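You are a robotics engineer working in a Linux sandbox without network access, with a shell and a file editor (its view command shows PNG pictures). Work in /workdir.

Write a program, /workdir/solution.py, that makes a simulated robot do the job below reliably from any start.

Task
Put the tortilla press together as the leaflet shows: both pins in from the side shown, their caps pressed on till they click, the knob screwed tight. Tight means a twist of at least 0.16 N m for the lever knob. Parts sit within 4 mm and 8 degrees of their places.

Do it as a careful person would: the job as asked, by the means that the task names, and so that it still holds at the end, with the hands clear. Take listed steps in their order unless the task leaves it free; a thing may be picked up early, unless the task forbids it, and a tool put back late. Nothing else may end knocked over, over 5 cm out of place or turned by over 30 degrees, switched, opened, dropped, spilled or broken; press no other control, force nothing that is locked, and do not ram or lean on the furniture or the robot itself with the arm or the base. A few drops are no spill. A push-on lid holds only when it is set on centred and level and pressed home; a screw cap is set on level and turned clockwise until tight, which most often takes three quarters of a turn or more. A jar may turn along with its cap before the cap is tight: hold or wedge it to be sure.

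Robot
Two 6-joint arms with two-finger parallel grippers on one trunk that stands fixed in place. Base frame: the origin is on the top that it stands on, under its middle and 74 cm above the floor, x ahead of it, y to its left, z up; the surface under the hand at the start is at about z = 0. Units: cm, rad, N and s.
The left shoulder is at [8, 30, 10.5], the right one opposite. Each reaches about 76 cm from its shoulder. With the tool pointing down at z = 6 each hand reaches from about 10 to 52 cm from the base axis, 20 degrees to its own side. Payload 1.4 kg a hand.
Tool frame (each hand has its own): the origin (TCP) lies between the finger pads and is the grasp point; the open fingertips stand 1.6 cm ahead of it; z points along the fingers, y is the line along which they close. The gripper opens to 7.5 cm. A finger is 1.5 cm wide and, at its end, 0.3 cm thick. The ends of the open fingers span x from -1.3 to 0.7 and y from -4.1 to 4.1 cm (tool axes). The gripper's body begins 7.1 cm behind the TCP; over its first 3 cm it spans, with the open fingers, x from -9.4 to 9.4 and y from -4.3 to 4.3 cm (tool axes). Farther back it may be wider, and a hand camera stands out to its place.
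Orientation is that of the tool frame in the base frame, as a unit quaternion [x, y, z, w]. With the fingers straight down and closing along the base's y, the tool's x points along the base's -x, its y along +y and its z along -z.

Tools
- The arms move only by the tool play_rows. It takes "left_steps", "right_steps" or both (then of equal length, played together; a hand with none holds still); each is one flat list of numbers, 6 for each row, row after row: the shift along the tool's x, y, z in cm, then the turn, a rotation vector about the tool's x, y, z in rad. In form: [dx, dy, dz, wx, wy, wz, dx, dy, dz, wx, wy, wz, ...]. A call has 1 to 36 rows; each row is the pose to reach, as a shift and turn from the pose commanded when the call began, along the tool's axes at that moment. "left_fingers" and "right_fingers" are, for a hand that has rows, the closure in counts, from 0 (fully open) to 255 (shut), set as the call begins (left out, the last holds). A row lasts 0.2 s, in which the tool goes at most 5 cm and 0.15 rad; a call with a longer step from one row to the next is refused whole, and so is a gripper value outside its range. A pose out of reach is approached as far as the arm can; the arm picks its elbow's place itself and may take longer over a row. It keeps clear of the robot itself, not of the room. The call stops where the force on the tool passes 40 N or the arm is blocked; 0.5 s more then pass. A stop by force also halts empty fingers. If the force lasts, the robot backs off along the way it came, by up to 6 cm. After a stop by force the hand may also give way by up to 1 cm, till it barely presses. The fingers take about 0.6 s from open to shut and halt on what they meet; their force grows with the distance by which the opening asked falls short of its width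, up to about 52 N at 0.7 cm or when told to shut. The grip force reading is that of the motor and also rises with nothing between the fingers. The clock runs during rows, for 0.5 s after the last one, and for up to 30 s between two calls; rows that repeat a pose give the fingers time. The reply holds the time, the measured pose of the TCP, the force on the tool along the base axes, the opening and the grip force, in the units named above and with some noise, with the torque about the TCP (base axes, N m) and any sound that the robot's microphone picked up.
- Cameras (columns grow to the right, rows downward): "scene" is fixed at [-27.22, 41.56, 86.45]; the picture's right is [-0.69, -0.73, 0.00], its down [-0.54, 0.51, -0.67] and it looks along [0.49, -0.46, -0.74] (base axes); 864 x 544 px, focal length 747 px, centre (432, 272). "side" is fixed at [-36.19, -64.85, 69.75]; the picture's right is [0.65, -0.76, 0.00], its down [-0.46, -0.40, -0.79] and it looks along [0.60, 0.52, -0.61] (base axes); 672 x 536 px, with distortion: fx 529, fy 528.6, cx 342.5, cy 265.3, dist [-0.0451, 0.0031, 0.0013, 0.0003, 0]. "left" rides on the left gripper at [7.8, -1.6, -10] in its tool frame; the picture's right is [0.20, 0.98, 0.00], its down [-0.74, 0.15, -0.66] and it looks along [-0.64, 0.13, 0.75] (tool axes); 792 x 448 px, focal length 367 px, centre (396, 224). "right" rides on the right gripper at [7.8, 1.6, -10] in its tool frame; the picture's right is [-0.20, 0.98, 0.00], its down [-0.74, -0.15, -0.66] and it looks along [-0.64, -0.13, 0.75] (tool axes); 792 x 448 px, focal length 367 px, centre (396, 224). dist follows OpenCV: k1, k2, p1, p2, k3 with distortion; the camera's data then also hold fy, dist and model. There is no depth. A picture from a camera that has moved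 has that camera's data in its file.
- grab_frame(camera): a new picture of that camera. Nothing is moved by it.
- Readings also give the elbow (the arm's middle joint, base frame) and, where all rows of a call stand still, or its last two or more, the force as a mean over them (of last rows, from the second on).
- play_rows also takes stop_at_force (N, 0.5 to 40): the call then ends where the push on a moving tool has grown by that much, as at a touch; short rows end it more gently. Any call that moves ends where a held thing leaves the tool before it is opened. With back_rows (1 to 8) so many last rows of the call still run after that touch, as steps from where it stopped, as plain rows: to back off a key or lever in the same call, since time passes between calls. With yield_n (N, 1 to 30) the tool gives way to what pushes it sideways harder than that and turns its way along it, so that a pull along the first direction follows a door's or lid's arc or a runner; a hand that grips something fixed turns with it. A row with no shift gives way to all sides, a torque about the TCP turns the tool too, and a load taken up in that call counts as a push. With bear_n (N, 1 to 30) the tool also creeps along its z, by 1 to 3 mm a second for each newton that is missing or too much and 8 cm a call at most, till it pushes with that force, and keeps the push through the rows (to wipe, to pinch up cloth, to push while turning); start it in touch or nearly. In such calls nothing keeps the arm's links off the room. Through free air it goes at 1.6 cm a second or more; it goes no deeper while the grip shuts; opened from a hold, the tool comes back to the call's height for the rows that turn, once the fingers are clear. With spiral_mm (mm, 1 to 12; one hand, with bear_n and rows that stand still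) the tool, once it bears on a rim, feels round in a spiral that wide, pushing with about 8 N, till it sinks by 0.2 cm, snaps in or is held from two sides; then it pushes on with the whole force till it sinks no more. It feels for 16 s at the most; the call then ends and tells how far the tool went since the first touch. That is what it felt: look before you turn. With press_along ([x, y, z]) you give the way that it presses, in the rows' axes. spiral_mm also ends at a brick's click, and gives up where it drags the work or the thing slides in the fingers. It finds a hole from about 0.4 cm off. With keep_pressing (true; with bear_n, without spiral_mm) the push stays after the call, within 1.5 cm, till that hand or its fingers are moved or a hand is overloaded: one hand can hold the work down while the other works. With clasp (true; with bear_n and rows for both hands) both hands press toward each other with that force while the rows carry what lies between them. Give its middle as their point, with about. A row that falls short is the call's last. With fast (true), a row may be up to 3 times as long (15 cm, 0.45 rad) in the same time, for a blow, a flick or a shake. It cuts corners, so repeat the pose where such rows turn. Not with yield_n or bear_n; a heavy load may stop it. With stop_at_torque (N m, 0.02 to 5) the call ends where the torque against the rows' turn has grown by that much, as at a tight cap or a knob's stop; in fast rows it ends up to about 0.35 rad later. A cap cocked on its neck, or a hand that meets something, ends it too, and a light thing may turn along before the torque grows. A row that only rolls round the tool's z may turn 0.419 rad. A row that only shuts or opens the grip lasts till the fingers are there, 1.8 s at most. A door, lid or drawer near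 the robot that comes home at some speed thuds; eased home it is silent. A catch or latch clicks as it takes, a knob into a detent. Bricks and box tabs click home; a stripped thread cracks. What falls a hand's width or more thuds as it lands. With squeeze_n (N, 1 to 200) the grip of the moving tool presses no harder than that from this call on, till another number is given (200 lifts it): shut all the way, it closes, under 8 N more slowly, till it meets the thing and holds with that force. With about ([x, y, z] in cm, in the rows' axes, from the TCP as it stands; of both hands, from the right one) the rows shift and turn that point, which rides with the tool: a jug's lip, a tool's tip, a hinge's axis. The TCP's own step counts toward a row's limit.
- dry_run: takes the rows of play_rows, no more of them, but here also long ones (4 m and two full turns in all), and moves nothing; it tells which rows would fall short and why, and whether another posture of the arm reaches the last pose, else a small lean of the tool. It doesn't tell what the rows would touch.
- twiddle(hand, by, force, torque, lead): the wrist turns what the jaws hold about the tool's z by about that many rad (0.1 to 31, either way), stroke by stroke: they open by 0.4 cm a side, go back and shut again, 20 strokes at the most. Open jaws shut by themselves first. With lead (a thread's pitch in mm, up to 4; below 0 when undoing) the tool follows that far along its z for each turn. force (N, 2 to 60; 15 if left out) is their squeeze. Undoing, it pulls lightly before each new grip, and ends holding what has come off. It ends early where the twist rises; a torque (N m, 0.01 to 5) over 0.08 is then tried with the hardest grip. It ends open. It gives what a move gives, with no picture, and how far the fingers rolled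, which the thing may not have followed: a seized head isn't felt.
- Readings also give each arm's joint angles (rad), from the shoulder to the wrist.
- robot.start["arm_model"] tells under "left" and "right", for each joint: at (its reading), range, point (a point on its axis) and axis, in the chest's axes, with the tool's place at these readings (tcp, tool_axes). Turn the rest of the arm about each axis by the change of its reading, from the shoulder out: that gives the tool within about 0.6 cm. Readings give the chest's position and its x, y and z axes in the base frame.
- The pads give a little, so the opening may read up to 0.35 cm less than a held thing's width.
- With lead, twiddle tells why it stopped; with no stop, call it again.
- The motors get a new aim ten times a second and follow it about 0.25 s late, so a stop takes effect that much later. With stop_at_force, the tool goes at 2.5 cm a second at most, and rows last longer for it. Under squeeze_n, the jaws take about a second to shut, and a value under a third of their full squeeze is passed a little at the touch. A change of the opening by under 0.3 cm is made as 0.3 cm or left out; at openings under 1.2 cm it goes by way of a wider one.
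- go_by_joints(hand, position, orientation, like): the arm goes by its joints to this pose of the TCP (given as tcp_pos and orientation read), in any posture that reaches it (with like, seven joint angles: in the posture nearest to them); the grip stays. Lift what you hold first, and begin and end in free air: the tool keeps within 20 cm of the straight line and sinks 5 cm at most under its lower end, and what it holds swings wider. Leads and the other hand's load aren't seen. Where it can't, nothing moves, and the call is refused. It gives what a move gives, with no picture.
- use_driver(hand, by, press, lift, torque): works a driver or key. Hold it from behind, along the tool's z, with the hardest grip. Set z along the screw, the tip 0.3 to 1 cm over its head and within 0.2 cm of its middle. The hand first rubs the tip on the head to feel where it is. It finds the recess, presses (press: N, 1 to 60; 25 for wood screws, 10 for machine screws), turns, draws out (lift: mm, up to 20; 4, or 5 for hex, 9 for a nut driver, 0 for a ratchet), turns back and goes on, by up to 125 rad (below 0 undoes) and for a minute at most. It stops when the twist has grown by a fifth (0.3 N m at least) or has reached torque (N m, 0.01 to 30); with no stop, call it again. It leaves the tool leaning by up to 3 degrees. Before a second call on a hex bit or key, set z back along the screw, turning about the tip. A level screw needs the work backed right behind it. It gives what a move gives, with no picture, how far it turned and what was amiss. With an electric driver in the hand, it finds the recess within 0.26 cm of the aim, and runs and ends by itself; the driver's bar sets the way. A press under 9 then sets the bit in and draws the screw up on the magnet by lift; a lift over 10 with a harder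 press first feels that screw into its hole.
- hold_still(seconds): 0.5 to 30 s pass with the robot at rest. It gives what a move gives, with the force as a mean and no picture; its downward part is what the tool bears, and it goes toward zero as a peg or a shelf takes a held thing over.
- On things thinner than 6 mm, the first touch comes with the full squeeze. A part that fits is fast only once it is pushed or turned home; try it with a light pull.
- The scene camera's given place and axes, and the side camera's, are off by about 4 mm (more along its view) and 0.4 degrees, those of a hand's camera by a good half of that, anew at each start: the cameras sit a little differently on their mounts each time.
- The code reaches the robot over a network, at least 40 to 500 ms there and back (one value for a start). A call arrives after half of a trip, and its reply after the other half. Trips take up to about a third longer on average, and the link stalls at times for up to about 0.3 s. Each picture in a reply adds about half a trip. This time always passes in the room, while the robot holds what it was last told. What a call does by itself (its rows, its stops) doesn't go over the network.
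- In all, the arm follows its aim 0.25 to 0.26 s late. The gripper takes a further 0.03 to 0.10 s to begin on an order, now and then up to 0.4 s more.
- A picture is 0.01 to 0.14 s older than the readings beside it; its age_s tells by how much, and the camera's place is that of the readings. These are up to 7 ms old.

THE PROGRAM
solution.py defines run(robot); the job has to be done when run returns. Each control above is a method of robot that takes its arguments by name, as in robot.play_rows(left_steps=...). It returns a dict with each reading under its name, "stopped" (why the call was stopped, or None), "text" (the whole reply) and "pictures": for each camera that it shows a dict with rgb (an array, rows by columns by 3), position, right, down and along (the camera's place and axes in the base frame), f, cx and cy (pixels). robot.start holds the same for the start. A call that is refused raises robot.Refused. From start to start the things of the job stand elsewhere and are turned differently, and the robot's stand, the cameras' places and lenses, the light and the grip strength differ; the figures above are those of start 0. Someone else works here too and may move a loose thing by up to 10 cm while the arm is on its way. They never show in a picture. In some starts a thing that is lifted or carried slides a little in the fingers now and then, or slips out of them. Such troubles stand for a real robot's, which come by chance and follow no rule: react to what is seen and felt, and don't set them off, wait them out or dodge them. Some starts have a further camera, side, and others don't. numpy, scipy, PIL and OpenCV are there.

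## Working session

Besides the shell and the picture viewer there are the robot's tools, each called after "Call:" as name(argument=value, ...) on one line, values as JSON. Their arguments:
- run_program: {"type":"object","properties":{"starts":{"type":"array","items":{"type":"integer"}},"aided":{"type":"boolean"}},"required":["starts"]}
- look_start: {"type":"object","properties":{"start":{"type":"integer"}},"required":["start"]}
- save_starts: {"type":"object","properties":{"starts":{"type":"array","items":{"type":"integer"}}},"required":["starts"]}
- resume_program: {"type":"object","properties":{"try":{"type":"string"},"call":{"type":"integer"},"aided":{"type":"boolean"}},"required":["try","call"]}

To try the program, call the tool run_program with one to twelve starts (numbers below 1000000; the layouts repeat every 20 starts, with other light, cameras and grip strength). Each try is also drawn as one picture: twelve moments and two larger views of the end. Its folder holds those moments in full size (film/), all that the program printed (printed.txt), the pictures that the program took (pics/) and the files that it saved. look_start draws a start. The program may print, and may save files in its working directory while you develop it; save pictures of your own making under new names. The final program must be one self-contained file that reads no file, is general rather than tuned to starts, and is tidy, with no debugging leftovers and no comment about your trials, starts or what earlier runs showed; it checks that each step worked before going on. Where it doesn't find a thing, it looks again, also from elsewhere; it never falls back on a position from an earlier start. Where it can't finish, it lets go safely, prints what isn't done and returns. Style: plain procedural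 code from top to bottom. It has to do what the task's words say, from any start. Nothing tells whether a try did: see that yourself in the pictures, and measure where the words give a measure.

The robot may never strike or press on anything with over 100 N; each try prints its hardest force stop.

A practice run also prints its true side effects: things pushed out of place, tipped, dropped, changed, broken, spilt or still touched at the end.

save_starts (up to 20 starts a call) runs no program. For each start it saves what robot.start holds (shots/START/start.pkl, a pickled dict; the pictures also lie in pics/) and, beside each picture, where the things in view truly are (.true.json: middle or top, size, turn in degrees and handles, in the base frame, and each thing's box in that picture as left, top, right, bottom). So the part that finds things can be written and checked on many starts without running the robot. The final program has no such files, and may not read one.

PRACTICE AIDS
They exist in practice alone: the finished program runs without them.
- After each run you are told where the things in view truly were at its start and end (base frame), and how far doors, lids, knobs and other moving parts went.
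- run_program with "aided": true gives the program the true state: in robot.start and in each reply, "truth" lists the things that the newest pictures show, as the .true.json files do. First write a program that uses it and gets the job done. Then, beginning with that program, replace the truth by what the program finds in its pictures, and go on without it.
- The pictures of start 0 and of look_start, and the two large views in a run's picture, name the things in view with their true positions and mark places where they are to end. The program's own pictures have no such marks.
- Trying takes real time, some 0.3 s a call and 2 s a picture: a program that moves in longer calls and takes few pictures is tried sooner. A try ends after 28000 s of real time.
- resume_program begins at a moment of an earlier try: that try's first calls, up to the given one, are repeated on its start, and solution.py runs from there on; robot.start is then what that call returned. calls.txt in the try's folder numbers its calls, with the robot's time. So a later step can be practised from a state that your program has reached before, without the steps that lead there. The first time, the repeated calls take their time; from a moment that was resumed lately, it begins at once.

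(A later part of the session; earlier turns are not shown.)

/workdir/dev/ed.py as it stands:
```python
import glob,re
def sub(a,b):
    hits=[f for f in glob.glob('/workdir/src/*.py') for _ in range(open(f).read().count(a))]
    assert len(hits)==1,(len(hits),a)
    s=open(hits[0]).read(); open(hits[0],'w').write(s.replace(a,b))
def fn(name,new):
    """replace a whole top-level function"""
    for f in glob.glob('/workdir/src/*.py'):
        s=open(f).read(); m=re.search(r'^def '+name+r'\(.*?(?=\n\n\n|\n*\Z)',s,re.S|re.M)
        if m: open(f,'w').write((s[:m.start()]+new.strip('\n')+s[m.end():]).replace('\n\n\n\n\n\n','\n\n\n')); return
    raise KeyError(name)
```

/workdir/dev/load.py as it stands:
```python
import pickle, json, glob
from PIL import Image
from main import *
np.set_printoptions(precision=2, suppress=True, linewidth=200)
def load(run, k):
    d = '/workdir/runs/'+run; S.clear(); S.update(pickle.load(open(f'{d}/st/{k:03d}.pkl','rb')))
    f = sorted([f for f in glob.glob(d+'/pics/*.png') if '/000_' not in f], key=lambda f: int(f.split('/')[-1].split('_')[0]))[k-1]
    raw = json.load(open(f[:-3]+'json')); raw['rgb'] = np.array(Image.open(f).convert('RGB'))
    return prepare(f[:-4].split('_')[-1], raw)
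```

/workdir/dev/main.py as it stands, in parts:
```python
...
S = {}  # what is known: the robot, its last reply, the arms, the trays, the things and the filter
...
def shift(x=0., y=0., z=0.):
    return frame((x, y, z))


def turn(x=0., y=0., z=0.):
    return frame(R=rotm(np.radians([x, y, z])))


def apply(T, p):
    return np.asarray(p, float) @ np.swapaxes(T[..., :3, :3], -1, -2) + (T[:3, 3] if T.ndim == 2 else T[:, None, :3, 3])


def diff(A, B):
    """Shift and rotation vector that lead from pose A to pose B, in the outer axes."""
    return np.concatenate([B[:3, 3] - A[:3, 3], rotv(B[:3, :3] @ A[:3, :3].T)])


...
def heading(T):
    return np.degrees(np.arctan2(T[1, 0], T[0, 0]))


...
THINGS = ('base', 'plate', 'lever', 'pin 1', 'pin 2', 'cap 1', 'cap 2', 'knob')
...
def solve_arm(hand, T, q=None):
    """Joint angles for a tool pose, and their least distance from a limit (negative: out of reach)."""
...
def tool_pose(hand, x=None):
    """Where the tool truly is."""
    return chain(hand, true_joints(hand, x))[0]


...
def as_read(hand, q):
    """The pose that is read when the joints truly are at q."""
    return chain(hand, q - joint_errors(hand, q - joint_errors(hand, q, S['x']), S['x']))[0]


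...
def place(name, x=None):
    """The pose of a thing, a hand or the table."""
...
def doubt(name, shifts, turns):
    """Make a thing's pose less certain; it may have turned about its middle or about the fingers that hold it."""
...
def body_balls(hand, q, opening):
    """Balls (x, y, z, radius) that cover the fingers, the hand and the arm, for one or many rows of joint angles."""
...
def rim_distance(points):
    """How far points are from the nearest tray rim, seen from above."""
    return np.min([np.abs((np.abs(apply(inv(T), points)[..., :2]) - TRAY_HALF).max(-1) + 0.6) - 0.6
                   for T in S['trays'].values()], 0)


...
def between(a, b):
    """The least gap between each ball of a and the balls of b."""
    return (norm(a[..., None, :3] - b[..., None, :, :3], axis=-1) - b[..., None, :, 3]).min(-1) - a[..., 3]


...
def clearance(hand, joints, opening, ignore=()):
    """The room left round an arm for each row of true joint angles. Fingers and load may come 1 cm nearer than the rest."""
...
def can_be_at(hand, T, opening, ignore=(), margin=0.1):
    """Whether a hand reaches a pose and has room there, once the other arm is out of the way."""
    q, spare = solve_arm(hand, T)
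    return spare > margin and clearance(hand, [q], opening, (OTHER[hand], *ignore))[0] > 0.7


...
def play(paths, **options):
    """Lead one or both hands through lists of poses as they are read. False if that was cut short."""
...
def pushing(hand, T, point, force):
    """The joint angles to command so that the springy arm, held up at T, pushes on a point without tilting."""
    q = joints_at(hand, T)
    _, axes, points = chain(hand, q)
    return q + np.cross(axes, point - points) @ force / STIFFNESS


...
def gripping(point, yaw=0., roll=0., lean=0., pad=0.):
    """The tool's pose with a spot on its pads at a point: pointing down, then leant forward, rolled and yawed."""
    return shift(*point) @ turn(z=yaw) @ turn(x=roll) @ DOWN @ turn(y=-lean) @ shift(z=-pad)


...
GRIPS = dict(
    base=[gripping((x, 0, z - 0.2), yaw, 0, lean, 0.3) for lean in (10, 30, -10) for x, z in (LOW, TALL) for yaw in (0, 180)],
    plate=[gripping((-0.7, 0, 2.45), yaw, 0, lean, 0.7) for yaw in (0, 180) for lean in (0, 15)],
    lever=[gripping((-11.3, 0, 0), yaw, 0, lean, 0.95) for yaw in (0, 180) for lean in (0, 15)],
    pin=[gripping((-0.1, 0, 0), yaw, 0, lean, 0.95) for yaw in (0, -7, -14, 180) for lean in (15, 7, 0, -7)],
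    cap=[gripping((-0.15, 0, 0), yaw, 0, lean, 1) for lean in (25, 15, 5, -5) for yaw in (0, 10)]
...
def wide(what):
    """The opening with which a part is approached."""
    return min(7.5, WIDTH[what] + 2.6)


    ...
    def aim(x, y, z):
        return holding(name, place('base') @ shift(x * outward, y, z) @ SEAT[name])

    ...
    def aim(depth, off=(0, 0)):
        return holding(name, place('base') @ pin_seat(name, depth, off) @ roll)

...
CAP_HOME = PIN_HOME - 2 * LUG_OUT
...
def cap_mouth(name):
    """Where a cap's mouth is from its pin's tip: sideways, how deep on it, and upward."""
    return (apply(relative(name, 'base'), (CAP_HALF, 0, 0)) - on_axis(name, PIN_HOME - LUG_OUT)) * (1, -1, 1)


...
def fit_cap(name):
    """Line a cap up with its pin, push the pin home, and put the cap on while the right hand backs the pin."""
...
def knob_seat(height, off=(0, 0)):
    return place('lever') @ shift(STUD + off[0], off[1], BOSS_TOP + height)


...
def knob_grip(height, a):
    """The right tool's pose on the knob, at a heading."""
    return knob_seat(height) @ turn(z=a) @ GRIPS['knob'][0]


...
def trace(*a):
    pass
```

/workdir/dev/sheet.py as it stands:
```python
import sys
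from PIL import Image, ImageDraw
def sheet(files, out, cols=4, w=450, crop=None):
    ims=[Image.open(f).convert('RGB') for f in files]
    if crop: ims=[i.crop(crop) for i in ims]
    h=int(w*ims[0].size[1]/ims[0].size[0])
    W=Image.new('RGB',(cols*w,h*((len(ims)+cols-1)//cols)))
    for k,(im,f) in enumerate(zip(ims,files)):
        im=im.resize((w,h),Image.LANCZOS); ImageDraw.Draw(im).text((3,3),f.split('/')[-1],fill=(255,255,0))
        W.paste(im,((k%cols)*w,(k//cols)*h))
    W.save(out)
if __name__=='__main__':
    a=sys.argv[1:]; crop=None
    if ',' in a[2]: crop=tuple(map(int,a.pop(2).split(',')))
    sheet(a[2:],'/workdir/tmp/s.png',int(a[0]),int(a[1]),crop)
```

Call:
resume_program(try="014_start58", call=149, aided=true)

```text
start 58: the program ran to its end; ended at 603 s after 97 calls; force stops 0; side effects: tp cap0 is still touched; picture: runs/015_start58/film.png
truly, at the start (base frame, cm): press base middle [38.4, 5.4, 3.9], turned -89.0 degrees; upper press plate middle [39.2, 29.1, 2.0], turned 98.0 degrees; press lever middle [35.0, -17.6, 1.9], turned -88.0 degrees; hinge pin middle [40.3, -28.9, 1.3], turned -100.0 degrees; hinge pin middle [46.3, -28.7, 1.3], turned -100.0 degrees; lever knob middle [20.2, -32.6, 2.3], turned -55.0 degrees; pin cap middle [24.2, 33.4, 1.3], turned 173.0 degrees; pin cap middle [24.2, 26.9, 1.3], turned 173.0 degrees; blue plate tray middle [36.2, 34.4, 0.8], turned -90.0 degrees; blue lever tray middle [35.7, -24.6, 0.8], turned -88.0 degrees; yellow t-shirt middle [34.8, -53.0, 3.9], its own corners (two of the hem, then the upper outer ends) [[34.1, -57.9, 0.6], [35.8, -53.4, 0.5], [42.9, -47.7, 0.5], [24.2, -54.7, 0.5]], the middle of its top edge [33.8, -48.8, 1.1], 18% lying open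; blue washing basket middle [34.2, -53.0, 3.5], turned -90.0 degrees; green dish towel middle [58.8, -53.4, 2.2], its own corners [[67.5, -46.9, 0.5], [50.7, -44.2, 0.5], [50.3, -58.8, 0.5], [67.5, -61.2, 0.5]], 25% lying open; grey linen basket middle [58.9, -53.0, 2.3], turned -90.0 degrees; press leaflet middle [63.8, 5.0, 13.3], turned -90.0 degrees; pink washing basket middle [34.2, 63.0, 3.5], turned -90.0 degrees
truly, at the end (base frame, cm): press base middle [27.9, 1.6, 3.9], turned -91.0 degrees; upper press plate middle [26.3, 1.5, 4.0], turned -91.0 degrees; press lever middle [35.0, -17.6, 1.9], turned -88.0 degrees; hinge pin middle [17.5, 1.7, 3.4], turned -4.0 degrees; hinge pin middle [46.3, -28.7, 1.3], turned -100.0 degrees; lever knob middle [20.2, -32.6, 2.3], turned -55.0 degrees; pin cap middle [17.6, 5.4, 3.4], turned -75.0 degrees; pin cap middle [24.2, 26.9, 1.3], turned 172.0 degrees; blue lever tray middle [35.7, -24.6, 0.8], turned -88.0 degrees; blue plate tray middle [36.2, 34.4, 0.8], turned -90.0 degrees
```

```bash
cd /workdir; grep -v '  obs' runs/015_start58/log.txt | cut -c1-200
```

```text
157 437s  fingers left 0.63 [-0.04 0.17 -0.27] [-0.10 0.11 0.18]
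159 440s  fingers left 0.64 [-0.04 0.18 -0.27] [-0.09 0.10 0.20]
161 444s  fingers left 0.63 [-0.04 0.18 -0.27] [-0.08 0.09 0.22]
163 450s  fingers left 0.64 [-0.04 0.18 -0.26] [-0.08 0.09 0.22]
163 450s ends -0.66 0.48
174 473s  grasp left cap 1 [-0.01 -0.00 0.01] [0.32 -4.34 -0.37] gap 1.66 59.40
193 523s home [0.05 0.25 0.28 0.01 -0.01 0.00]
197 537s cap [0.00 0.08] 0.55 [-0.05 0.56 0.07]
198 541s cap [0.00 0.08] 0.95 [-0.06 0.92 0.08]
199 545s cap [0.00 0.08] 1.50 [-0.06 1.18 0.04]
200 546s press 2 2 1 True dt 0.90 [-0.06 1.21 0.05] [-0.02 0.04 0.02] [np.float64(1.4), np.float64(0.7)] [1.0, -0.5, 0.6] [-0.7, -1.7, 0.4]
201 547s press 4 2 1 True dt 1.00 [-0.02 1.32 0.07] [-0.04 0.07 0.07] [np.float64(2.8), np.float64(1.3)] [0.6, 2.3, 1.0] [-3.3, -6.4, -0.9]
202 548s press 6 2 1 True dt 1.00 [0.01 1.40 0.08] [0.02 0.07 0.12] [np.float64(4.3), np.float64(1.9)] [-0.3, 4.7, 1.6] [1.2, -4.9, 1.0]
203 549s press 8 2 1 True dt 1.00 [0.03 1.49 0.09] [0.03 0.10 0.19] [np.float64(5.8), np.float64(2.5)] [1.4, 5.2, 0.1] [-0.9, -9.1, -0.1]
204 550s press 10 2 1 True dt 1.00 [0.04 1.54 0.12] [0.03 0.10 0.27] [np.float64(7.2), np.float64(3.2)] [-1.5, 13.0, -2.5] [-0.5, -9.1, -1.5]
205 551s press 12 2 1 True dt 0.90 [0.06 1.64 0.12] [0.03 0.12 0.30] [np.float64(8.5), np.float64(3.8)] [-1.0, 14.7, -2.4] [-1.2, -11.3, -0.8]
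206 552s   play ['left', 'right'] {} ['heard: snap']
206 552s press 14 2 1 True dt 1.10 [0.12 1.71 0.19] [0.04 0.14 0.30] [np.float64(9.9), np.float64(4.4)] [-0.3, 15.6, -0.5] [-0.1, -13.5, 1.4]
207 553s   play ['left', 'right'] {} ['stopped in row 1 (left hand): the arm was blocked; the commanded pose is now the measured one']
208 554s press 16 2 1 False dt 2.70 [-0.09 1.29 0.15] [0.09 -0.15 -0.17] [np.float64(11.7), np.float64(5.6)] [0.4, 0.5, 1.1] [1.1, -0.5, 0.1]
209 555s press 0 2 1 True dt 1.00 [-0.11 1.29 0.13] [0.16 0.08 0.11] [np.float64(0.1), np.float64(0.2)] [-0.4, 1.5, 2.2] [-3.4, -2.9, 0.5]
210 556s press 2 1 2 True dt 1.10 [-0.08 1.34 0.15] [0.12 0.12 0.11] [np.float64(1.4), np.float64(0.5)] [-1.0, 2.6, 1.4] [1.0, -2.9, -0.8]
211 558s press 4 1 2 True dt 1.20 [-0.05 1.39 0.14] [0.13 0.15 0.13] [np.float64(2.9), np.float64(1.1)] [-0.6, 6.9, 0.8] [1.3, -5.7, -0.2]
212 559s press 6 1 2 True dt 1.10 [-0.04 1.44 0.15] [0.14 0.15 0.17] [np.float64(4.3), np.float64(1.8)] [-0.5, 9.5, 2.4] [-0.5, -8.7, -0.3]
213 560s press 8 1 2 True dt 1.20 [-0.00 1.47 0.20] [0.14 0.17 0.19] [np.float64(5.7), np.float64(2.4)] [-0.3, 10.3, 1.5] [1.7, -9.2, -0.8]
214 561s press 10 1 2 True dt 1.10 [0.04 1.52 0.19] [0.15 0.19 0.22] [np.float64(7.1), np.float64(3.1)] [-1.0, 11.3, 3.1] [1.1, -9.8, 0.6]
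215 562s press 12 1 2 True dt 1.20 [0.08 1.58 0.19] [0.15 0.20 0.24] [np.float64(8.5), np.float64(3.7)] [0.1, 11.3, 2.3] [0.2, -12.0, 0.6]
216 564s press 14 1 2 True dt 1.20 [0.11 1.63 0.22] [0.14 0.22 0.27] [np.float64(10.0), np.float64(4.4)] [-0.9, 17.7, -0.7] [0.3, -15.1, 0.1]
217 565s   play ['left', 'right'] {} ['stopped in row 2 (left hand): the arm was blocked; the commanded pose is now the measured one']
218 566s press 16 1 2 False dt 2.90 [-0.08 1.14 0.14] [0.26 -0.05 -0.18] [np.float64(11.9), np.float64(5.5)] [0.6, 0.4, 1.9] [1.3, 0.3, 0.1]
219 567s press 0 2 1 True dt 1.00 [-0.12 1.19 0.12] [0.10 0.16 0.11] [np.float64(0.2), np.float64(0.2)] [-1.3, 4.6, 1.9] [2.3, 0.2, -2.0]
220 568s press 2 2 1 True dt 1.10 [-0.04 1.23 0.16] [0.11 0.21 0.15] [np.float64(1.4), np.float64(0.4)] [-1.4, 7.0, 0.8] [-4.4, -6.7, -1.0]
221 570s press 3 2 1 True dt 1.00 [-0.07 1.25 0.15] [0.10 0.22 0.16] [np.float64(2.2), np.float64(0.7)] [-0.1, 3.8, 2.5] [2.3, -3.4, 0.0]
222 570s press 4 2 1 True dt 1.00 [-0.04 1.28 0.15] [0.10 0.22 0.17] [np.float64(2.9), np.float64(1.1)] [-0.3, 7.4, 1.5] [-1.0, -4.3, -1.5]
223 572s press 5 2 1 True dt 1.10 [-0.01 1.30 0.16] [0.10 0.23 0.19] [np.float64(3.6), np.float64(1.4)] [2.0, 5.0, 3.3] [-0.4, -4.1, -1.1]
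224 573s press 6 2 1 True dt 1.00 [-0.01 1.34 0.17] [0.10 0.24 0.20] [np.float64(4.3), np.float64(1.7)] [-0.9, 9.2, 2.3] [0.5, -5.7, -0.4]
225 574s press 7 2 1 True dt 1.00 [-0.02 1.40 0.18] [0.10 0.24 0.21] [np.float64(5.0), np.float64(2.1)] [0.7, 6.8, 3.5] [-0.7, -6.8, -1.9]
226 574s press 8 2 1 True dt 0.90 [-0.01 1.42 0.18] [0.12 0.29 0.24] [np.float64(5.8), np.float64(2.3)] [-1.9, 13.3, 0.6] [-1.0, -9.9, 0.2]
227 576s press 9 2 1 True dt 1.00 [0.01 1.44 0.19] [0.12 0.29 0.25] [np.float64(6.5), np.float64(2.7)] [-1.6, 13.0, 1.0] [-1.0, -8.7, -0.6]
228 576s press 10 2 1 True dt 1.00 [0.04 1.43 0.21] [0.14 0.30 0.27] [np.float64(7.2), np.float64(3.0)] [-1.7, 13.8, 0.5] [-0.9, -10.0, -0.5]
229 578s press 11 2 1 True dt 1.10 [0.05 1.44 0.22] [0.13 0.31 0.28] [np.float64(7.9), np.float64(3.3)] [0.9, 10.7, 3.0] [0.7, -9.9, -0.3]
230 578s press 12 2 1 True dt 0.90 [0.06 1.47 0.22] [0.13 0.32 0.29] [np.float64(8.6), np.float64(3.6)] [1.0, 10.6, 3.5] [-1.0, -11.2, 0.9]
231 580s press 13 2 1 True dt 1.00 [0.07 1.47 0.23] [0.13 0.31 0.28] [np.float64(9.3), np.float64(4.0)] [-0.5, 14.5, 1.3] [-0.8, -11.8, -0.7]
232 580s press 14 2 1 True dt 1.00 [0.08 1.50 0.24] [0.14 0.31 0.29] [np.float64(10.0), np.float64(4.3)] [-2.3, 17.6, 1.0] [0.7, -12.4, 0.0]
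233 582s press 15 2 1 True dt 1.00 [0.09 1.58 0.25] [0.15 0.33 0.31] [np.float64(10.7), np.float64(4.6)] [-1.2, 19.5, 0.9] [-0.4, -13.9, 0.5]
234 583s   play ['left', 'right'] {} ['stopped in row 1 (left hand): the arm was blocked; the commanded pose is now the measured one']
235 584s press 16 2 1 False dt 2.70 [-0.08 0.94 0.17] [0.25 0.03 -0.13] [np.float64(12.0), np.float64(5.4)] [-0.5, -0.1, 0.7] [0.7, -1.0, -0.3]
236 585s press 0 2 1 True dt 0.90 [-0.11 1.10 0.14] [0.19 0.26 0.21] [np.float64(0.3), np.float64(0.4)] [2.2, -0.9, 3.5] [3.3, 1.1, 0.0]
237 587s press 2 0.30 5 True dt 1.80 [-0.10 1.15 0.11] [0.14 0.30 0.26] [np.float64(1.4), np.float64(0.3)] [-0.7, 4.3, 1.4] [-1.3, -2.9, -1.3]
238 589s press 4 0.30 6 True dt 1.90 [-0.06 1.16 0.12] [0.16 0.32 0.31] [np.float64(2.9), np.float64(0.9)] [0.8, 3.9, 1.5] [0.8, -4.3, -0.5]
239 590s press 6 0.30 5 True dt 1.70 [-0.03 1.21 0.13] [0.18 0.34 0.35] [np.float64(4.3), np.float64(1.5)] [0.3, 6.9, 2.3] [-0.6, -5.3, -2.7]
240 592s press 8 0.30 6 True dt 2.00 [0.03 1.27 0.15] [0.17 0.35 0.36] [np.float64(5.8), np.float64(2.2)] [0.3, 11.1, 1.3] [1.1, -8.0, 0.4]
241 594s press 10 0.30 6 True dt 2.00 [0.05 1.32 0.16] [0.18 0.35 0.38] [np.float64(7.2), np.float64(2.9)] [-0.7, 13.3, 2.1] [0.4, -8.6, 1.3]
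242 596s press 12 0.30 6 True dt 2.00 [0.07 1.37 0.18] [0.18 0.37 0.43] [np.float64(8.7), np.float64(3.5)] [-1.6, 13.2, 1.1] [-1.9, -10.6, -0.8]
243 598s press 14 0.30 6 True dt 2.00 [0.09 1.41 0.19] [0.19 0.39 0.45] [np.float64(10.1), np.float64(4.1)] [-0.1, 17.6, 2.4] [0.7, -12.7, -1.4]
244 601s   play ['left', 'right'] {} ['stopped in row 5 (left hand): the arm was blocked; the commanded pose is now the measured one']
245 602s press 16 0.30 5 False dt 3.70 [-0.08 0.91 0.15] [0.29 0.10 -0.01] [np.float64(12.0), np.float64(5.3)] [-0.3, -0.4, 1.2] [0.3, 0.3, 0.2]
246 603s press 0 2 1 True dt 1.20 [-0.11 1.00 0.14] [0.18 0.30 0.46] [np.float64(0.4), np.float64(0.6)] [-0.2, 5.2, 1.8] [-4.9, -0.9, -1.5]
```

```bash
cd /workdir/dev; cat > k1.py <<'E'
import main as M
class Stop(Exception): pass
def press_cap(name, aim, off):
    backing = tool_pose('right')
    def press(depth, forces):
        push, point = place('base')[:3, 1], place(name)[:3, 3]
        p = {'left': [as_read('left', pushing('left', aim(depth, off), point, -f*push)) for f in forces], 'right': [as_read('right', pushing('right', backing, point, f*push)) for f in forces]}
        t = S['reply']['time']; ok = play(p)
        say('press', max(forces), len(p['left']), ok, 'dt', S['reply']['time']-t, cap_mouth(name), diff(backing, tool_pose('right'))[:3], S['reply']['left_contact_force'], S['reply']['right_contact_force'])
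        return ok
    press(1.2, [2,4,6,8])
    for peak in (12, 16, 20, 24):
        up = list(range(10, peak, 2))
        if not press(min(cap_mouth(name)[1], CAP_HOME), up + [peak]*4 + up[::-1] + [8]) or norm(diff(backing, tool_pose('right'))[:3]) > 1: break
    press(CAP_HOME, [4, 2, 0])
    raise Stop
M.press_cap = press_cap
try: M.fit_cap('cap 1')
except Stop: pass
E
```

```text
(no output)
```

Call:
resume_program(try="014_start58", call=149, aided=true)

```text
start 58: the program ran to its end; ended at 553 s after 56 calls; force stops 0; side effects: tp cap0 is still touched; picture: runs/016_start58/film.png
truly, at the start (base frame, cm): press base middle [38.4, 5.4, 3.9], turned -89.0 degrees; upper press plate middle [39.2, 29.1, 2.0], turned 98.0 degrees; press lever middle [35.0, -17.6, 1.9], turned -88.0 degrees; hinge pin middle [40.3, -28.9, 1.3], turned -100.0 degrees; hinge pin middle [46.3, -28.7, 1.3], turned -100.0 degrees; lever knob middle [20.2, -32.6, 2.3], turned -55.0 degrees; pin cap middle [24.2, 33.4, 1.3], turned 173.0 degrees; pin cap middle [24.2, 26.9, 1.3], turned 173.0 degrees; blue plate tray middle [36.2, 34.4, 0.8], turned -90.0 degrees; blue lever tray middle [35.7, -24.6, 0.8], turned -88.0 degrees; yellow t-shirt middle [34.8, -53.0, 3.9], its own corners (two of the hem, then the upper outer ends) [[34.1, -57.9, 0.6], [35.8, -53.4, 0.5], [42.9, -47.7, 0.5], [24.2, -54.7, 0.5]], the middle of its top edge [33.8, -48.8, 1.1], 18% lying open; blue washing basket middle [34.2, -53.0, 3.5], turned -90.0 degrees; green dish towel middle [58.8, -53.4, 2.2], its own corners [[67.5, -46.9, 0.5], [50.7, -44.2, 0.5], [50.3, -58.8, 0.5], [67.5, -61.2, 0.5]], 25% lying open; grey linen basket middle [58.9, -53.0, 2.3], turned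 -90.0 degrees; press leaflet middle [63.8, 5.0, 13.3], turned -90.0 degrees; pink washing basket middle [34.2, 63.0, 3.5], turned -90.0 degrees
truly, at the end (base frame, cm): press base middle [27.9, 1.4, 3.9], turned -89.0 degrees; upper press plate middle [26.3, 1.3, 4.0], turned -89.0 degrees; press lever middle [35.0, -17.6, 1.9], turned -88.0 degrees; hinge pin middle [17.6, 1.1, 3.4], turned -5.0 degrees; hinge pin middle [46.3, -28.7, 1.3], turned -100.0 degrees; lever knob middle [20.2, -32.6, 2.3], turned -55.0 degrees; pin cap middle [17.5, 4.9, 3.5], turned -79.0 degrees; pin cap middle [24.2, 26.9, 1.3], turned 172.0 degrees; blue lever tray middle [35.7, -24.6, 0.8], turned -88.0 degrees; blue plate tray middle [36.2, 34.4, 0.8], turned -90.0 degrees
```

```bash
cd /workdir; grep -v '  obs' runs/016_start58/log.txt | cut -c1-200 | tail -12
```

```text
193 518s home [0.13 0.17 0.24 0.01 -0.01 0.00]
196 529s cap [0.00 0.08] 0.55 [-0.14 0.48 0.01]
197 533s cap [0.00 0.08] 0.95 [-0.06 0.95 0.11]
198 537s cap [0.00 0.08] 1.50 [-0.14 1.15 0.01]
199 538s press 8 4 True dt 1.60 [-0.00 1.47 0.16] [-0.04 0.07 0.13] [1.1, 6.6, -0.5] [1.9, -6.6, 0.5]
200 541s   play ['left', 'right'] {} ['heard: snap']
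200 541s press 12 7 True dt 2.20 [0.01 1.54 0.14] [-0.04 0.05 0.12] [-0.9, 8.3, 0.4] [2.1, -6.7, -0.7]
201 544s press 16 11 True dt 3.00 [-0.02 1.55 0.15] [-0.07 0.04 0.08] [0.7, 4.6, 1.1] [-1.6, -8.2, 0.4]
202 547s press 20 15 True dt 3.80 [-0.00 1.55 0.16] [-0.06 0.05 0.11] [-2.0, 12.8, -2.7] [-0.2, -7.6, 1.8]
203 550s   play ['left', 'right'] {} ['stopped in row 11 (left hand): the arm was blocked; the commanded pose is now the measured one']
204 552s press 24 19 False dt 4.10 [0.02 0.87 0.11] [0.07 -0.11 -0.20] [-0.6, 2.7, 0.3] [0.3, -0.5, -1.6]
205 553s press 4 3 True dt 1.40 [-0.11 1.56 0.14] [0.26 0.73 0.97] [-2.0, 6.8, -0.5] [-0.6, 0.9, 1.8]
```

```bash
cd /workdir/dev; cat > /tmp/e.py <<'E'
from ed import *
fn('press_cap', '''def press_cap(name, aim, off):
    """Press a cap and its pin together between the hands, in ever harder pushes, till the cap clicks."""
    def press(depth, forces):
        along, point = place('base')[:3, 1], place(name)[:3, 3]
        return play({hand: [as_read(hand, pushing(hand, T, point, -SIDE[hand] * force * along)) for force in forces]
                     for hand, T in (('left', aim(min(depth, CAP_HOME), off)), ('right', backing))})

    backing = tool_pose('right')
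    pressing = press(cap_mouth(name)[1], (2, 3, 4, 5, 6))
    for peak in range(9, 25, 3):
        if pressing and not S['clicked'] and norm(diff(backing, tool_pose('right'))[:3]) < 1:
            rising = np.linspace(6, peak, 6)
            pressing = press(cap_mouth(name)[1], [*rising, peak, *rising[::-1]])
            trace('note', 'press', peak, cap_mouth(name), diff(backing, tool_pose('right'))[:3])
    if pressing:
        press(CAP_HOME if S['clicked'] else 0.8, (4, 2, 0))
    doubt('base', (0.15, 0.3, 0), (0, 0, 1))
''')
E
PYTHONPATH=. python3 /tmp/e.py; cd ..; grep -h steady runs/01[34]*/log.txt | awk '{print $4}' | tr '\n' ' '; sed -n '/STAGE fit the lever/,$p' runs/014_start45/log.txt | cut -c1-250
```

```text
5 4.79 4.64 4.29 4.69 5 5 5 3.06 0.39 -0.39 0.49 1.03 5 4.73 205 568s STAGE fit the lever wall 1497 cpu 116
209 575s  obs p61 r lever 0.69/0.70   sur 9 d 0.44 0.6 r 18 err[0.89 -0.41 -0.09] yaw 0.5
211 578s  obs p62 r lever 0.63/0.63   sur 5 d 0.20 0.4 r 16 err[0.95 -0.34 -0.10] yaw 0.6
215 586s  grasp right lever [0.08 -0.07 -0.03] [0.15 -0.51 -0.01] gap 1.37 51.00
217 588s  obs p63 r lever 0.68/0.68   sur 0 d 0.04 0.2 r 14 err[0.89 -0.33 0.02] yaw 0.6
218 592s   play ['right'] {} ['stopped in row 6 (right hand): the held thing left the tool; the commanded pose is now the measured one']
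219 593s TROUBLE the lever slipped out of the right hand
224 602s  obs p64 l base 0.56/0.56   sur 1 d 0.18 0.4 r 27 err[0.80 -0.22 0.01] yaw 0.3
228 612s  fingers right 0.58 [-0.03 0.13 0.10] [-0.22 -0.09 0.16]
228 612s  obs p65 r lever 0.20/0.58/0.58/0.32/0.58 new  sur 2 d 0.81 1.2 r 26 err[1.06 -0.32 -0.05] yaw 0.6
228 612s TROUBLE the lever cannot be gripped where it lies
232 625s  obs p66 l base 0.52/0.53   sur 1 d 0.05 0.2 r 27 err[0.78 -0.19 0.01] yaw 0.3
233 629s TROUBLE the lever cannot be gripped where it lies
236 636s  obs p67 l base 0.55/0.55   sur 1 d 0.13 0.3 r 30 err[0.78 -0.21 0.01] yaw 0.3
237 640s TROUBLE the lever cannot be gripped where it lies
240 648s  obs p68 l base 0.55/0.55   sur 1 d 0.10 0.2 r 27 err[0.79 -0.22 0.01] yaw 0.2
242 655s STAGE end wall 1610 cpu 135
```

```bash
cd /workdir; ls runs/014_start45/film | tail -4; python3 dev/sheet.py 2 900 runs/014_start45/ov/065.jpg runs/014_start45/film/$(ls runs/014_start45/film | tail -1)
```

```text
08_333s.png
09_433s.png
10_541s.png
11_655s.png
```

View /workdir/tmp/s.png

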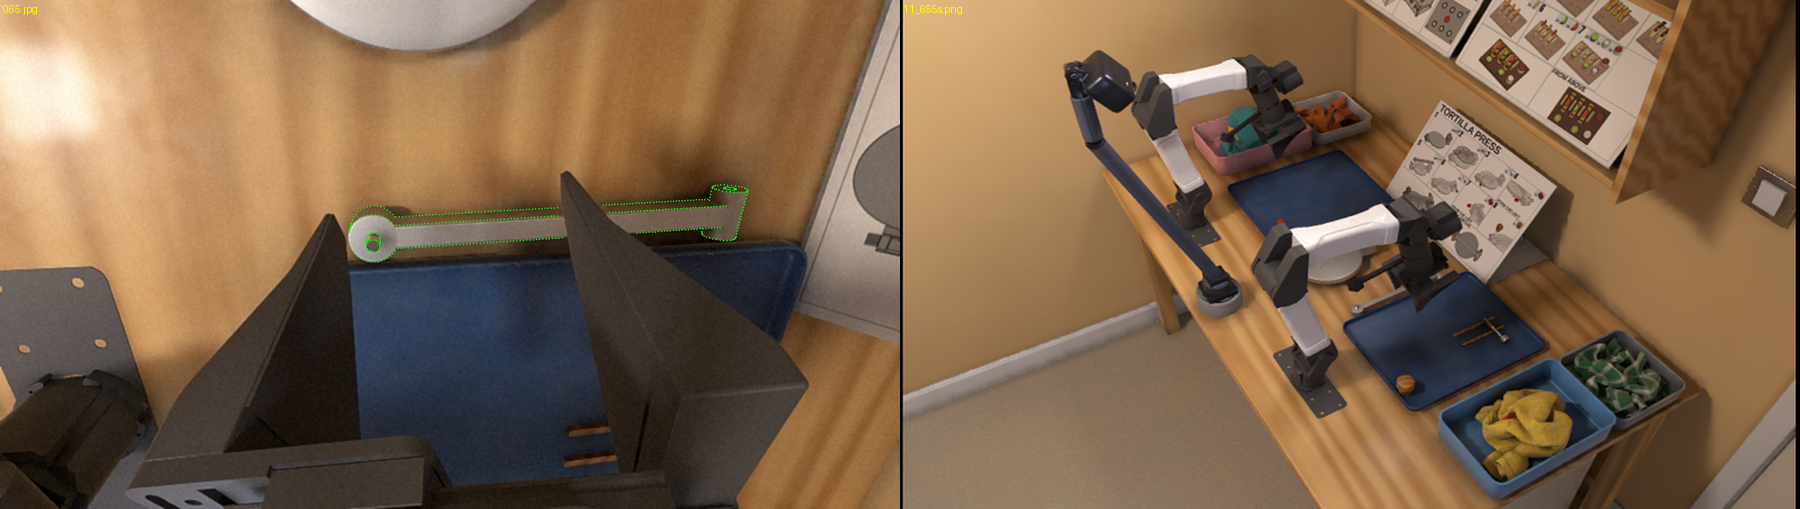

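```bash
cd /workdir; sed -n 260,405p src/c_vision.py; cat dev/mock.py
```

```text
# ---------------------------------------------------------------- finding things

def colours_at(pic, T, points):
    """Brightness, red over blue and red over green (logarithms) at those of a thing's points that are in view."""
    uv = project(pic, apply(T, points)).round().astype(int)
    uv = uv[(uv >= 0).all(1) & (uv < pic['mask'].shape[::-1]).all(1)]
    uv = uv[pic['mask'][uv[:, 1], uv[:, 0]] == 0]
    return pic['colour'][uv[:, 1], uv[:, 0]]


def is_red(colours):
    return (colours[..., 2] > 0.6) & (colours[..., 2] > 0.72 * colours[..., 1])


def share_in_view(pic, shape, T):
    eye = inv(T)[:3, 3]
    return len(edges_in_view(pic, shape, T)) / max(1, (~hidden(shape, eye, outline(shape, eye)[:, :3])).sum())


def likeness(pic, what, T, new=True):
    """A bound on a fit's score: a cap is red, the knob brown and a pin grey; a pin has a head, the plate a knuckle."""
    cloud = np.array(list(itertools.product((-0.5, 0, 0.5), repeat=3))) * dict(knob=2, pin=(5, 0.2, 0.2)).get(what, 1)
    colours = colours_at(pic, T, cloud + MIDDLE[what])
    warmth = colours[:, 1]
    right = dict(cap=is_red(colours), knob=(warmth > 0.4) & ~is_red(colours), pin=np.abs(warmth - 0.25) < 0.5).get(what)
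    if right is not None and right.sum() <= 0.55 * len(right):
        return 0.
    if what in TELLING_END:
        share = share_in_view(pic, TELLING_END[what], T)
        if new or share > 0.6:
            score = refine(pic, TELLING_END[what], T, T, 1e9 * np.eye(6), (), (1.5,))[1]
            return score * min(1, 0.3 + share) + dict(pin=0.05, plate=0.2)[what]
    return 1.


def top_view(pic, corner, size, z, scale):
    """The picture laid onto the level z: its columns run along x and its rows along y, scale to the cm."""
    x, y = np.meshgrid(*[corner[k] + np.arange(int(size[k] * scale)) / scale for k in (0, 1)])
    points = apply(inv(pic['pose']), np.dstack([x, y, np.full_like(x, z)]))
    uv = project(pic, points).astype(np.float32)
    blur = np.clip(0.4 * pic['f'] / np.median(norm(points, axis=2)) / scale, 0.3, 3)
    rgb = cv2.remap(cv2.GaussianBlur(pic['rgb'], (0, 0), blur), uv, None, cv2.INTER_LINEAR, borderMode=cv2.BORDER_REPLICATE)
    mask = cv2.remap(pic['mask'], uv, None, cv2.INTER_NEAREST, borderValue=1)
    mask[points[..., 2] < 1] = 1
    return add_gradients(dict(rgb=rgb, mask=mask))


def find_trays(pics):
    """The two dark blue trays: rectangles that are blue inside and have wood round them."""
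    corner, size, scale, evidence, views = np.array([0., -75.]), (70, 150), 2, 0, 0.2
    for pic in pics:
        top = top_view(pic, corner, size, 1.2, scale)
        warmth = top['colour'][..., 1]
        views = views + (top['mask'] == 0)
        evidence = evidence + (top['mask'] == 0) * (np.clip(-warmth / 0.2, 0, 1) - np.clip((warmth - 0.45) / 0.2, 0, 1))
    x, y = np.meshgrid(*[np.arange(-25 * scale, 25 * scale + 1) / scale] * 2)
    headings, scores = np.arange(-21, 21.1, 1.5), []
    for a in headings:
        out = (np.abs(apply(turn(z=-a), np.dstack([x, y, 0 * x]))[..., :2]) - TRAY_HALF).max(2)
        kernel = np.select([out < -2, out < 0, out < 2], [0.2, 1, -0.7], 0)
        scores.append(cv2.filter2D((evidence / views).astype(np.float32), -1, kernel / np.abs(kernel).sum()))
    scores, found = np.array(scores), []
    for _ in HANDS:
        k, j, i = np.unravel_index(scores.argmax(), scores.shape)
        if scores[k, j, i] < 0.125:
            return False
        found.append(shift(*(corner + np.array([i, j]) / scale)) @ turn(z=headings[k]))
        scores[:, max(0, j - 40 * scale):j + 40 * scale] = -1
    S['trays'] = dict(zip(HANDS, sorted(found, key=lambda T: -T[1, 3])))
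    return True


SEARCH = dict(base=(5, 6), plate=(5, 6), lever=(5, 4), pin=(12, 6), cap=(16, 15), knob=(10, 360))  # scale, heading step


def lying(what, x, y, a):
    """The pose of a thing that lies with its middle over x, y."""
    return shift(x, y, floor_at((x, y)) * (what != 'base') + REST_HEIGHT[what]) @ turn(z=a) @ shift(-MIDDLE[what][0])


def sweep(pic, what, centre, half):
    """Rough places of a lying thing within half of centre: its outline is slid over a top view at every heading."""
    (scale, step), shape, eye = SEARCH[what], MODELS[what], pic['pose'][:3, 3]
    cells = np.ceil(np.array(half) / (0.25 * eye[2] + 2)).astype(int)
    cell = np.array(half) / cells
    rim = norm(shape['edges'][:, :3] - MIDDLE[what], axis=1).max() + 1.5
    corner, z = np.array(centre[:2]) - half - rim, apply(lying(what, *centre[:2], 0), MIDDLE[what])[2]
    top = top_view(pic, corner, 2 * (np.array(half) + rim), z, scale)
    maps, reach, found = edge_maps(top), int(cell.max() * scale / 2) + 1, []
    for index in np.ndindex(*cells):
        middle = corner + rim + (2 * np.array(index) + 1) * cell
        (i0, j0), (i1, j1) = ((middle + np.outer((-1, 1), cell) - corner) * scale).astype(int)
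        if top['mask'][j0:j1 + 1, i0:i1 + 1].all():
            continue
        for a in range(0, 360, step):
            T = lying(what, *middle, a)
            local_eye = apply(inv(T), eye)
            edges = outline(shape, local_eye)
            edges = edges[::len(edges) // 300 + 1]
            edges = edges[~hidden(shape, local_eye, edges[:, :3])]
            rays = apply(T, np.array([edges[:, :3], edges[:, :3] + 0.01 * edges[:, 3:6]])) - eye
            uv, ahead = (eye[:2] + rays[..., :2] * (z - eye[2]) / rays[..., 2:] - corner) * scale
            weights = edges[:, 6] * np.clip(norm(ahead - uv, axis=1) * 100 / scale, 1e-3, 1)
            scores = slide_template(maps, uv, (ahead - uv)[:, ::-1] * [-1, 1], weights, reach)
            for _ in range(2):
                j, i = np.unravel_index(scores.argmax(), scores.shape)
                found.append((scores[j, i], *(middle + (np.array([i, j]) - reach) * 2 / scale), a))
                cv2.circle(scores, (int(i), int(j)), scale, -1, -1)
    distinct = []
    for _, x, y, a in sorted(found, reverse=True):
        if len(distinct) < 8 and all(np.hypot(x - u, y - v) > 1.5 or abs(wrap(a - b)) > 25 for u, v, b in distinct):
            distinct.append((x, y, a))
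    return distinct


def red_spots(pic, centre, half):
    """The middles of red patches of a cap's size."""
    corner, scale = np.array(centre[:2]) - half, 6
    top = top_view(pic, corner, 2 * np.array(half), 1.2, scale)
    red = (is_red(top['colour']) & (top['mask'] == 0)).astype(np.uint8)
    _, _, stats, middles = cv2.connectedComponentsWithStats(cv2.morphologyEx(red, cv2.MORPH_CLOSE, np.ones((3, 3))))
    return [corner + m / scale for m, area in zip(middles[1:], stats[1:, cv2.CC_STAT_AREA] / scale ** 2) if 1 < area < 9]


def search(pic, what, centre, half):
    """Fits (score, pose) of a lying thing within half of centre, the best first."""
    if what == 'cap':
        rough = [guess for spot in red_spots(pic, centre, half)[:6] for guess in sweep(pic, what, spot, (0.6, 0.6))[:4]]
    else:
        rough = sweep(pic, what, centre, half)
    view, shape, fits = inv(pic['pose']), MODELS[what], []
    height, tilt = (0.7, 3) if pic['camera'] in HANDS else (0.2, 0.5)
    for x, y, a in rough:
        prior = view @ lying(what, x, y, a)
        info = inv(spread(prior[:3, :3], (1, 1, height), (tilt, tilt, 8)))
        T, score, _ = refine(pic, shape, prior, prior, info, (), (5, 3.5, 2.2, 1.5) if pic['camera'] in HANDS else (2.2, 1.5, 1))
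        score = min(score * min(1, 0.4 + share_in_view(pic, shape, T)), likeness(pic, what, T))
        if score > 0.2:
            ray = pic['pose'][:3, :3] @ apply(T, MIDDLE[what])
            z = apply(lying(what, x, y, a), MIDDLE[what])[2]
            x, y, _ = pic['pose'][:3, 3] + ray * (z - pic['pose'][2, 3]) / ray[2]
            fits.append((score, lying(what, x, y, heading(pic['pose'] @ T))))
    return sorted(fits, key=lambda fit: -fit[0])


"""Kinematic stand-in for the robot, to try the planners: perfect sight, no physics."""
import sys, pickle, json, types, time, traceback
import main as M
from main import *
from t_find import NAMES, truepose
np.set_printoptions(precision=1, suppress=True, linewidth=200)
def go(n, verbose):
    s = pickle.load(open(f'/workdir/shots/{n}/start.pkl','rb')); th = {}
    for c in s['pictures']:
        for t in json.load(open(f'/workdir/shots/{n}/pics/000_{c}.true.json'))['things']: th[(t['name'],tuple(t['centre']))] = t
    true = {}
    for w in NAMES:
        for k, t in enumerate([t for t in th.values() if t['name']==NAMES[w]]): true[w+(f' {k+1}' if w in ('pin','cap') else '')] = truepose(w, t)
    st = dict({k: v for k, v in s.items() if k!='pictures'}, stopped=None, text=''); N = dict(pics=0, rows=0, calls=0); out = []
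    class Refused(Exception): pass
    def play_rows(**k):
        N['calls'] += 1
        for h in HANDS:
            if h+'_steps' in k:
                R = np.array(k[h+'_steps']).reshape(-1,6); P = [np.eye(4)]+[moved(np.eye(4), r) for r in R]; N['rows'] += len(R)
                for a, b in zip(P, P[1:]): d = diff(a,b); assert norm(d[:3])<=5 and norm(d[3:])<=.15, d
                T = tool_reading(st,h) @ P[-1]; q, m = solve_arm(h, T, S[h]['q'])
                st[h+'_tcp_pos'] = T[:3,3]; st[h+'_orientation'] = Rotation.from_matrix(T[:3,:3]).as_quat(); st[h+'_joint angles'] = np.insert(q,2,0)
                if h+'_fingers' in k:
                    g = 7.5*(1-k[h+'_fingers']/255); near = [nm for nm in S['things'] if distance_to(MODELS[kind(nm)], apply(inv(place(nm))@T, [[0,0,.9]]))[0]<(.7 if nm=='base' else .1)]
                    st[h+'_finger_gap'] = max([g]+[WIDTH[kind(nm)]-.1 for nm in near[-1:]])
        if 'stop_at_torque' in k: N['strokes'] = N.get('strokes',0)+1; st['right_torque'] = [0,0,.5*(N['strokes']>2)]
        return dict(st)
    robot = types.SimpleNamespace(start=s, Refused=Refused, play_rows=play_rows, hold_still=lambda **k: dict(st), twiddle=lambda **k: dict(st))
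    def snap(c):
        N['pics'] += 1
        if verbose and c in HANDS: C = tool_pose(c)@mount(c); print('   snap', c, 'eye-base', C[:3,3]-(place('base') if 'base' in S['things'] else true['base'])[:3,3], 'tcp', tool_pose(c)[:3,3], 'z', tool_pose(c)[:3,2], 'q', S[c]['q'])
        return dict(camera=c)
    def trays(p): S['trays'] = {h: shift(*t['centre'][:2])@turn(z=t['yaw']+90) for h, nm in zip(HANDS, ('blue plate tray','blue lever tray')) for t in th.values() if t['name']==nm}; return True
    def rec(pic, name, g): believe(name,'table',g,1,1); return True
    def obs(p, nm):
        if parent(nm)=='lever': believe(nm,'lever',shift(STUD,0,BOSS_TOP),.1,1)
        if parent(nm)=='base' and nm in SEAT: believe(nm,'base',SEAT[nm],.1,1)
        return True
    def trace(w, *a):
        if w=='note' and a[0]=='TROUBLE' and verbose: traceback.print_exc(limit=6)
        if w=='stage' and verbose: print(a[0], N)
        if w=='note' and a[0]=='steady': out.append('steady %.1f'%a[1])
        if w=='grasp': out.append(a[1]+a[0][0])
    M.match = lambda p, n: (0, 0); M.snap = snap; M.find_trays = trays; M.observe = obs; M.observe_fingers = lambda p: 0; M.guesses = lambda h, nm, last: [true[nm] if last is None else last]; M.recognise = rec; M.trace = trace; M.tell_ends = lambda h, nm: bool(M.view(h, {nm: landmarks(nm)}, place(nm)[:3,:3]@(-1,0,.9), 17, 7.5))
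    rk = M.__dict__.setdefault('real_km', M.knob_miss); M.knob_miss = lambda: np.r_[rk()[:2], max(rk()[2], 1.14 if abs(rk()[0])>.3 else 0)]
    real = M.__dict__.setdefault('real_pushing', M.pushing)
    def push(hand, T, point, force):
        q = real(hand, T, point, force); m = np.minimum(q-S[hand]['range'][:,0], S[hand]['range'][:,1]-q)
        if norm(force)>17: S['clicked'] = True
        if norm(force)>17: out.append('[%s m%.2f d%.0f c%.1f]' % (hand[0], m.min(), norm(diff(T, chain(hand,q)[0])[:3]), between(*[body_balls(h,true_joints(h),gap(h)) for h in HANDS]).min()))
        return joints_at(hand, T)
    M.pushing = push
    t0 = time.time(); M.run(robot); print(n, N, 'cpu %.0f' % (time.time()-t0), 'base', place('base')[:2,3], ' '.join(out), flush=True)
if __name__=='__main__':
    for n in [a for a in sys.argv[1:] if a!='v']: go(int(n), 'v' in sys.argv)
```

```bash
cd /workdir/dev; export OMP_NUM_THREADS=1; cat > /tmp/t.py <<'E'
from load import *
for run, ck in (('014_start50', 519),):
    S.clear(); S.update(pickle.load(open(f'/workdir/runs/{run}/ck_{ck:03d}.pkl','rb'))['S'])
    print(place('base')[:3,3], heading(place('base')), [T[:2,3] for T in S['trays'].values()], knob_seat(0)[:3,3])
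    H = np.arange(210,-70,-15)
    print(H); print(np.array([all(can_be_at('right', knob_grip(z, a), wide('knob'), THINGS, 0.04) for z in (0, 2.5)) for a in H])*1)
    swing = body_balls('right', [solve_arm('right', knob_grip(0, a))[0] for a in H], wide('knob'))
    for lean in (35,25,15,5):
      for roll in (-36,-24,0,24,36):
        T = place('cap 2') @ turn(x=roll) @ gripping((-0.15,0,0),0,0,lean,1)
        ok = all(can_be_at('left', shift(z=z) @ T, wide('cap'), THINGS) for z in (0, 4))
        if ok:
            L = body_balls('left', [solve_arm('left', shift(z=z) @ T)[0] for z in (0, 4)], wide('cap')).reshape(-1, 4)
            r = between(swing, L); print(lean, roll, np.round(r.min(1)).astype(int), r.argmin(1)[::4], between(L, swing.reshape(-1,4)).argmin())
S.clear(); S.update(pickle.load(open(f'/workdir/runs/014_start45/ck_242.pkl','rb'))['S'])
p = apply(place('lever'), (-11.3,0,0)); print(rim_distance(p), apply(inv(S['trays']['right']), p))
for y in (0,.4,.8,-.4,-.8):
    q, m = solve_arm('right', place('lever')@GRIPS['lever'][0]@shift(y=y)); print(y, m, clearance('right',[q],4,('left','lever')))
E
PYTHONPATH=. python3 /tmp/t.py; python3 - <<'E'
import json
for t in json.load(open('/workdir/shots/5/pics/000_scene.true.json'))['things']:
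    if 'tray' in t['name']: print(t)
E
```

```text
{'name': 'blue plate tray', 'centre': [36.2, 24.5, 0.8], 'size': [28.0, 35.0, 1.6], 'yaw': -90.0, 'tilt': 0, 'foot_top_z': [0.0, 1.6], 'box': [198, 199, 343, 351]}
{'name': 'blue lever tray', 'centre': [36.2, -34.5, 0.8], 'size': [28.0, 35.0, 1.6], 'yaw': -90.0, 'tilt': 0, 'foot_top_z': [0.0, 1.6], 'box': [451, 165, 607, 296]}Traceback (most recent call last):
  File "/tmp/t.py", line 1, in <module>
    from load import *
  File "/workdir/dev/load.py", line 3, in <module>
    from main import *
  File "/workdir/dev/main.py", line 9, in <module>
    import cv2
ModuleNotFoundError: No module named 'cv2'
```

```bash
cd /workdir/dev; export OMP_NUM_THREADS=1; echo $PYTHONPATH; cp /tmp/t.py t0.py; python3 t0.py
```

```text
[27.54  6.91 -0.  ] -10.727328772623048 [array([36. , 39.5]), array([ 34.5, -21. ])] [16.04  9.14  7.23]
[210 195 180 165 150 135 120 105  90  75  60  45  30  15   0 -15 -30 -45 -60]
[0 0 1 1 1 1 1 1 1 1 1 1 1 1 1 1 0 0 0]
35 0 [4 4 3 3 2 2 2 2 2 2 2 2 2 2 3 3 4 3 2] [17 17 17 17 17] 26
35 24 [1 0 2 1 1 1 0 0 0 0 0 0 0 0 0 1 1 2 2] [12 17 17 17 17] 29
35 36 [-1  0  0  0 -1 -1 -1 -1 -2 -2 -2 -2 -1 -1 -1 -1  0  0  1] [12 17 17 17 17] 30
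25 0 [3 3 2 2 1 1 1 1 1 1 1 1 1 1 2 2 3 2 2] [17 17 17 17 17] 26
25 24 [ 0  0  1  0  0 -1 -1 -1 -1 -2 -2 -2 -2 -1 -1  0  0  0  1] [12 17 17 17 17] 29
25 36 [-2 -1 -1 -2 -2 -3 -3 -3 -3 -3 -4 -4 -4 -3 -3 -3 -2 -2 -1] [12 17 17 17 17] 30
15 0 [ 2  1  1  0  0  0 -1 -1 -1  0  0  0  0  0  1  1  1  1  1] [17 17 17 17 17] 32
15 24 [ 0  0  0 -1 -1 -1 -2 -2 -2 -2 -2 -3 -2 -2 -2 -2 -1 -1  0] [12 17 17 17 17] 29
15 36 [-3 -3 -3 -3 -4 -4 -4 -5 -5 -5 -5 -5 -5 -5 -5 -4 -4 -3 -3] [12 17 17 17 17] 30
5 0 [ 0 -1 -1 -1 -2 -2 -2 -3 -3 -2 -2 -2 -2 -1 -1  0  0  0  0] [17 17 17 17 17] 67
5 24 [ 0 -1 -1 -1 -2 -2 -2 -3 -3 -3 -3 -3 -3 -3 -2 -2 -2 -1 -1] [17 17 17 17 17] 28
5 36 [-3 -3 -3 -4 -4 -4 -5 -5 -6 -6 -6 -6 -6 -6 -5 -5 -4 -4 -4] [17 17 17 17 17] 29
1.775942641187637 [ 1.86 15.78  0.93]
0 0.5303245688944009 [-0.02]
0.4 0.528416035992618 [0.38]
0.8 0.5264227480295491 [0.58]
-0.4 0.5321496721826668 [-0.08]
-0.8 0.5338926249563756 [0.32]
```

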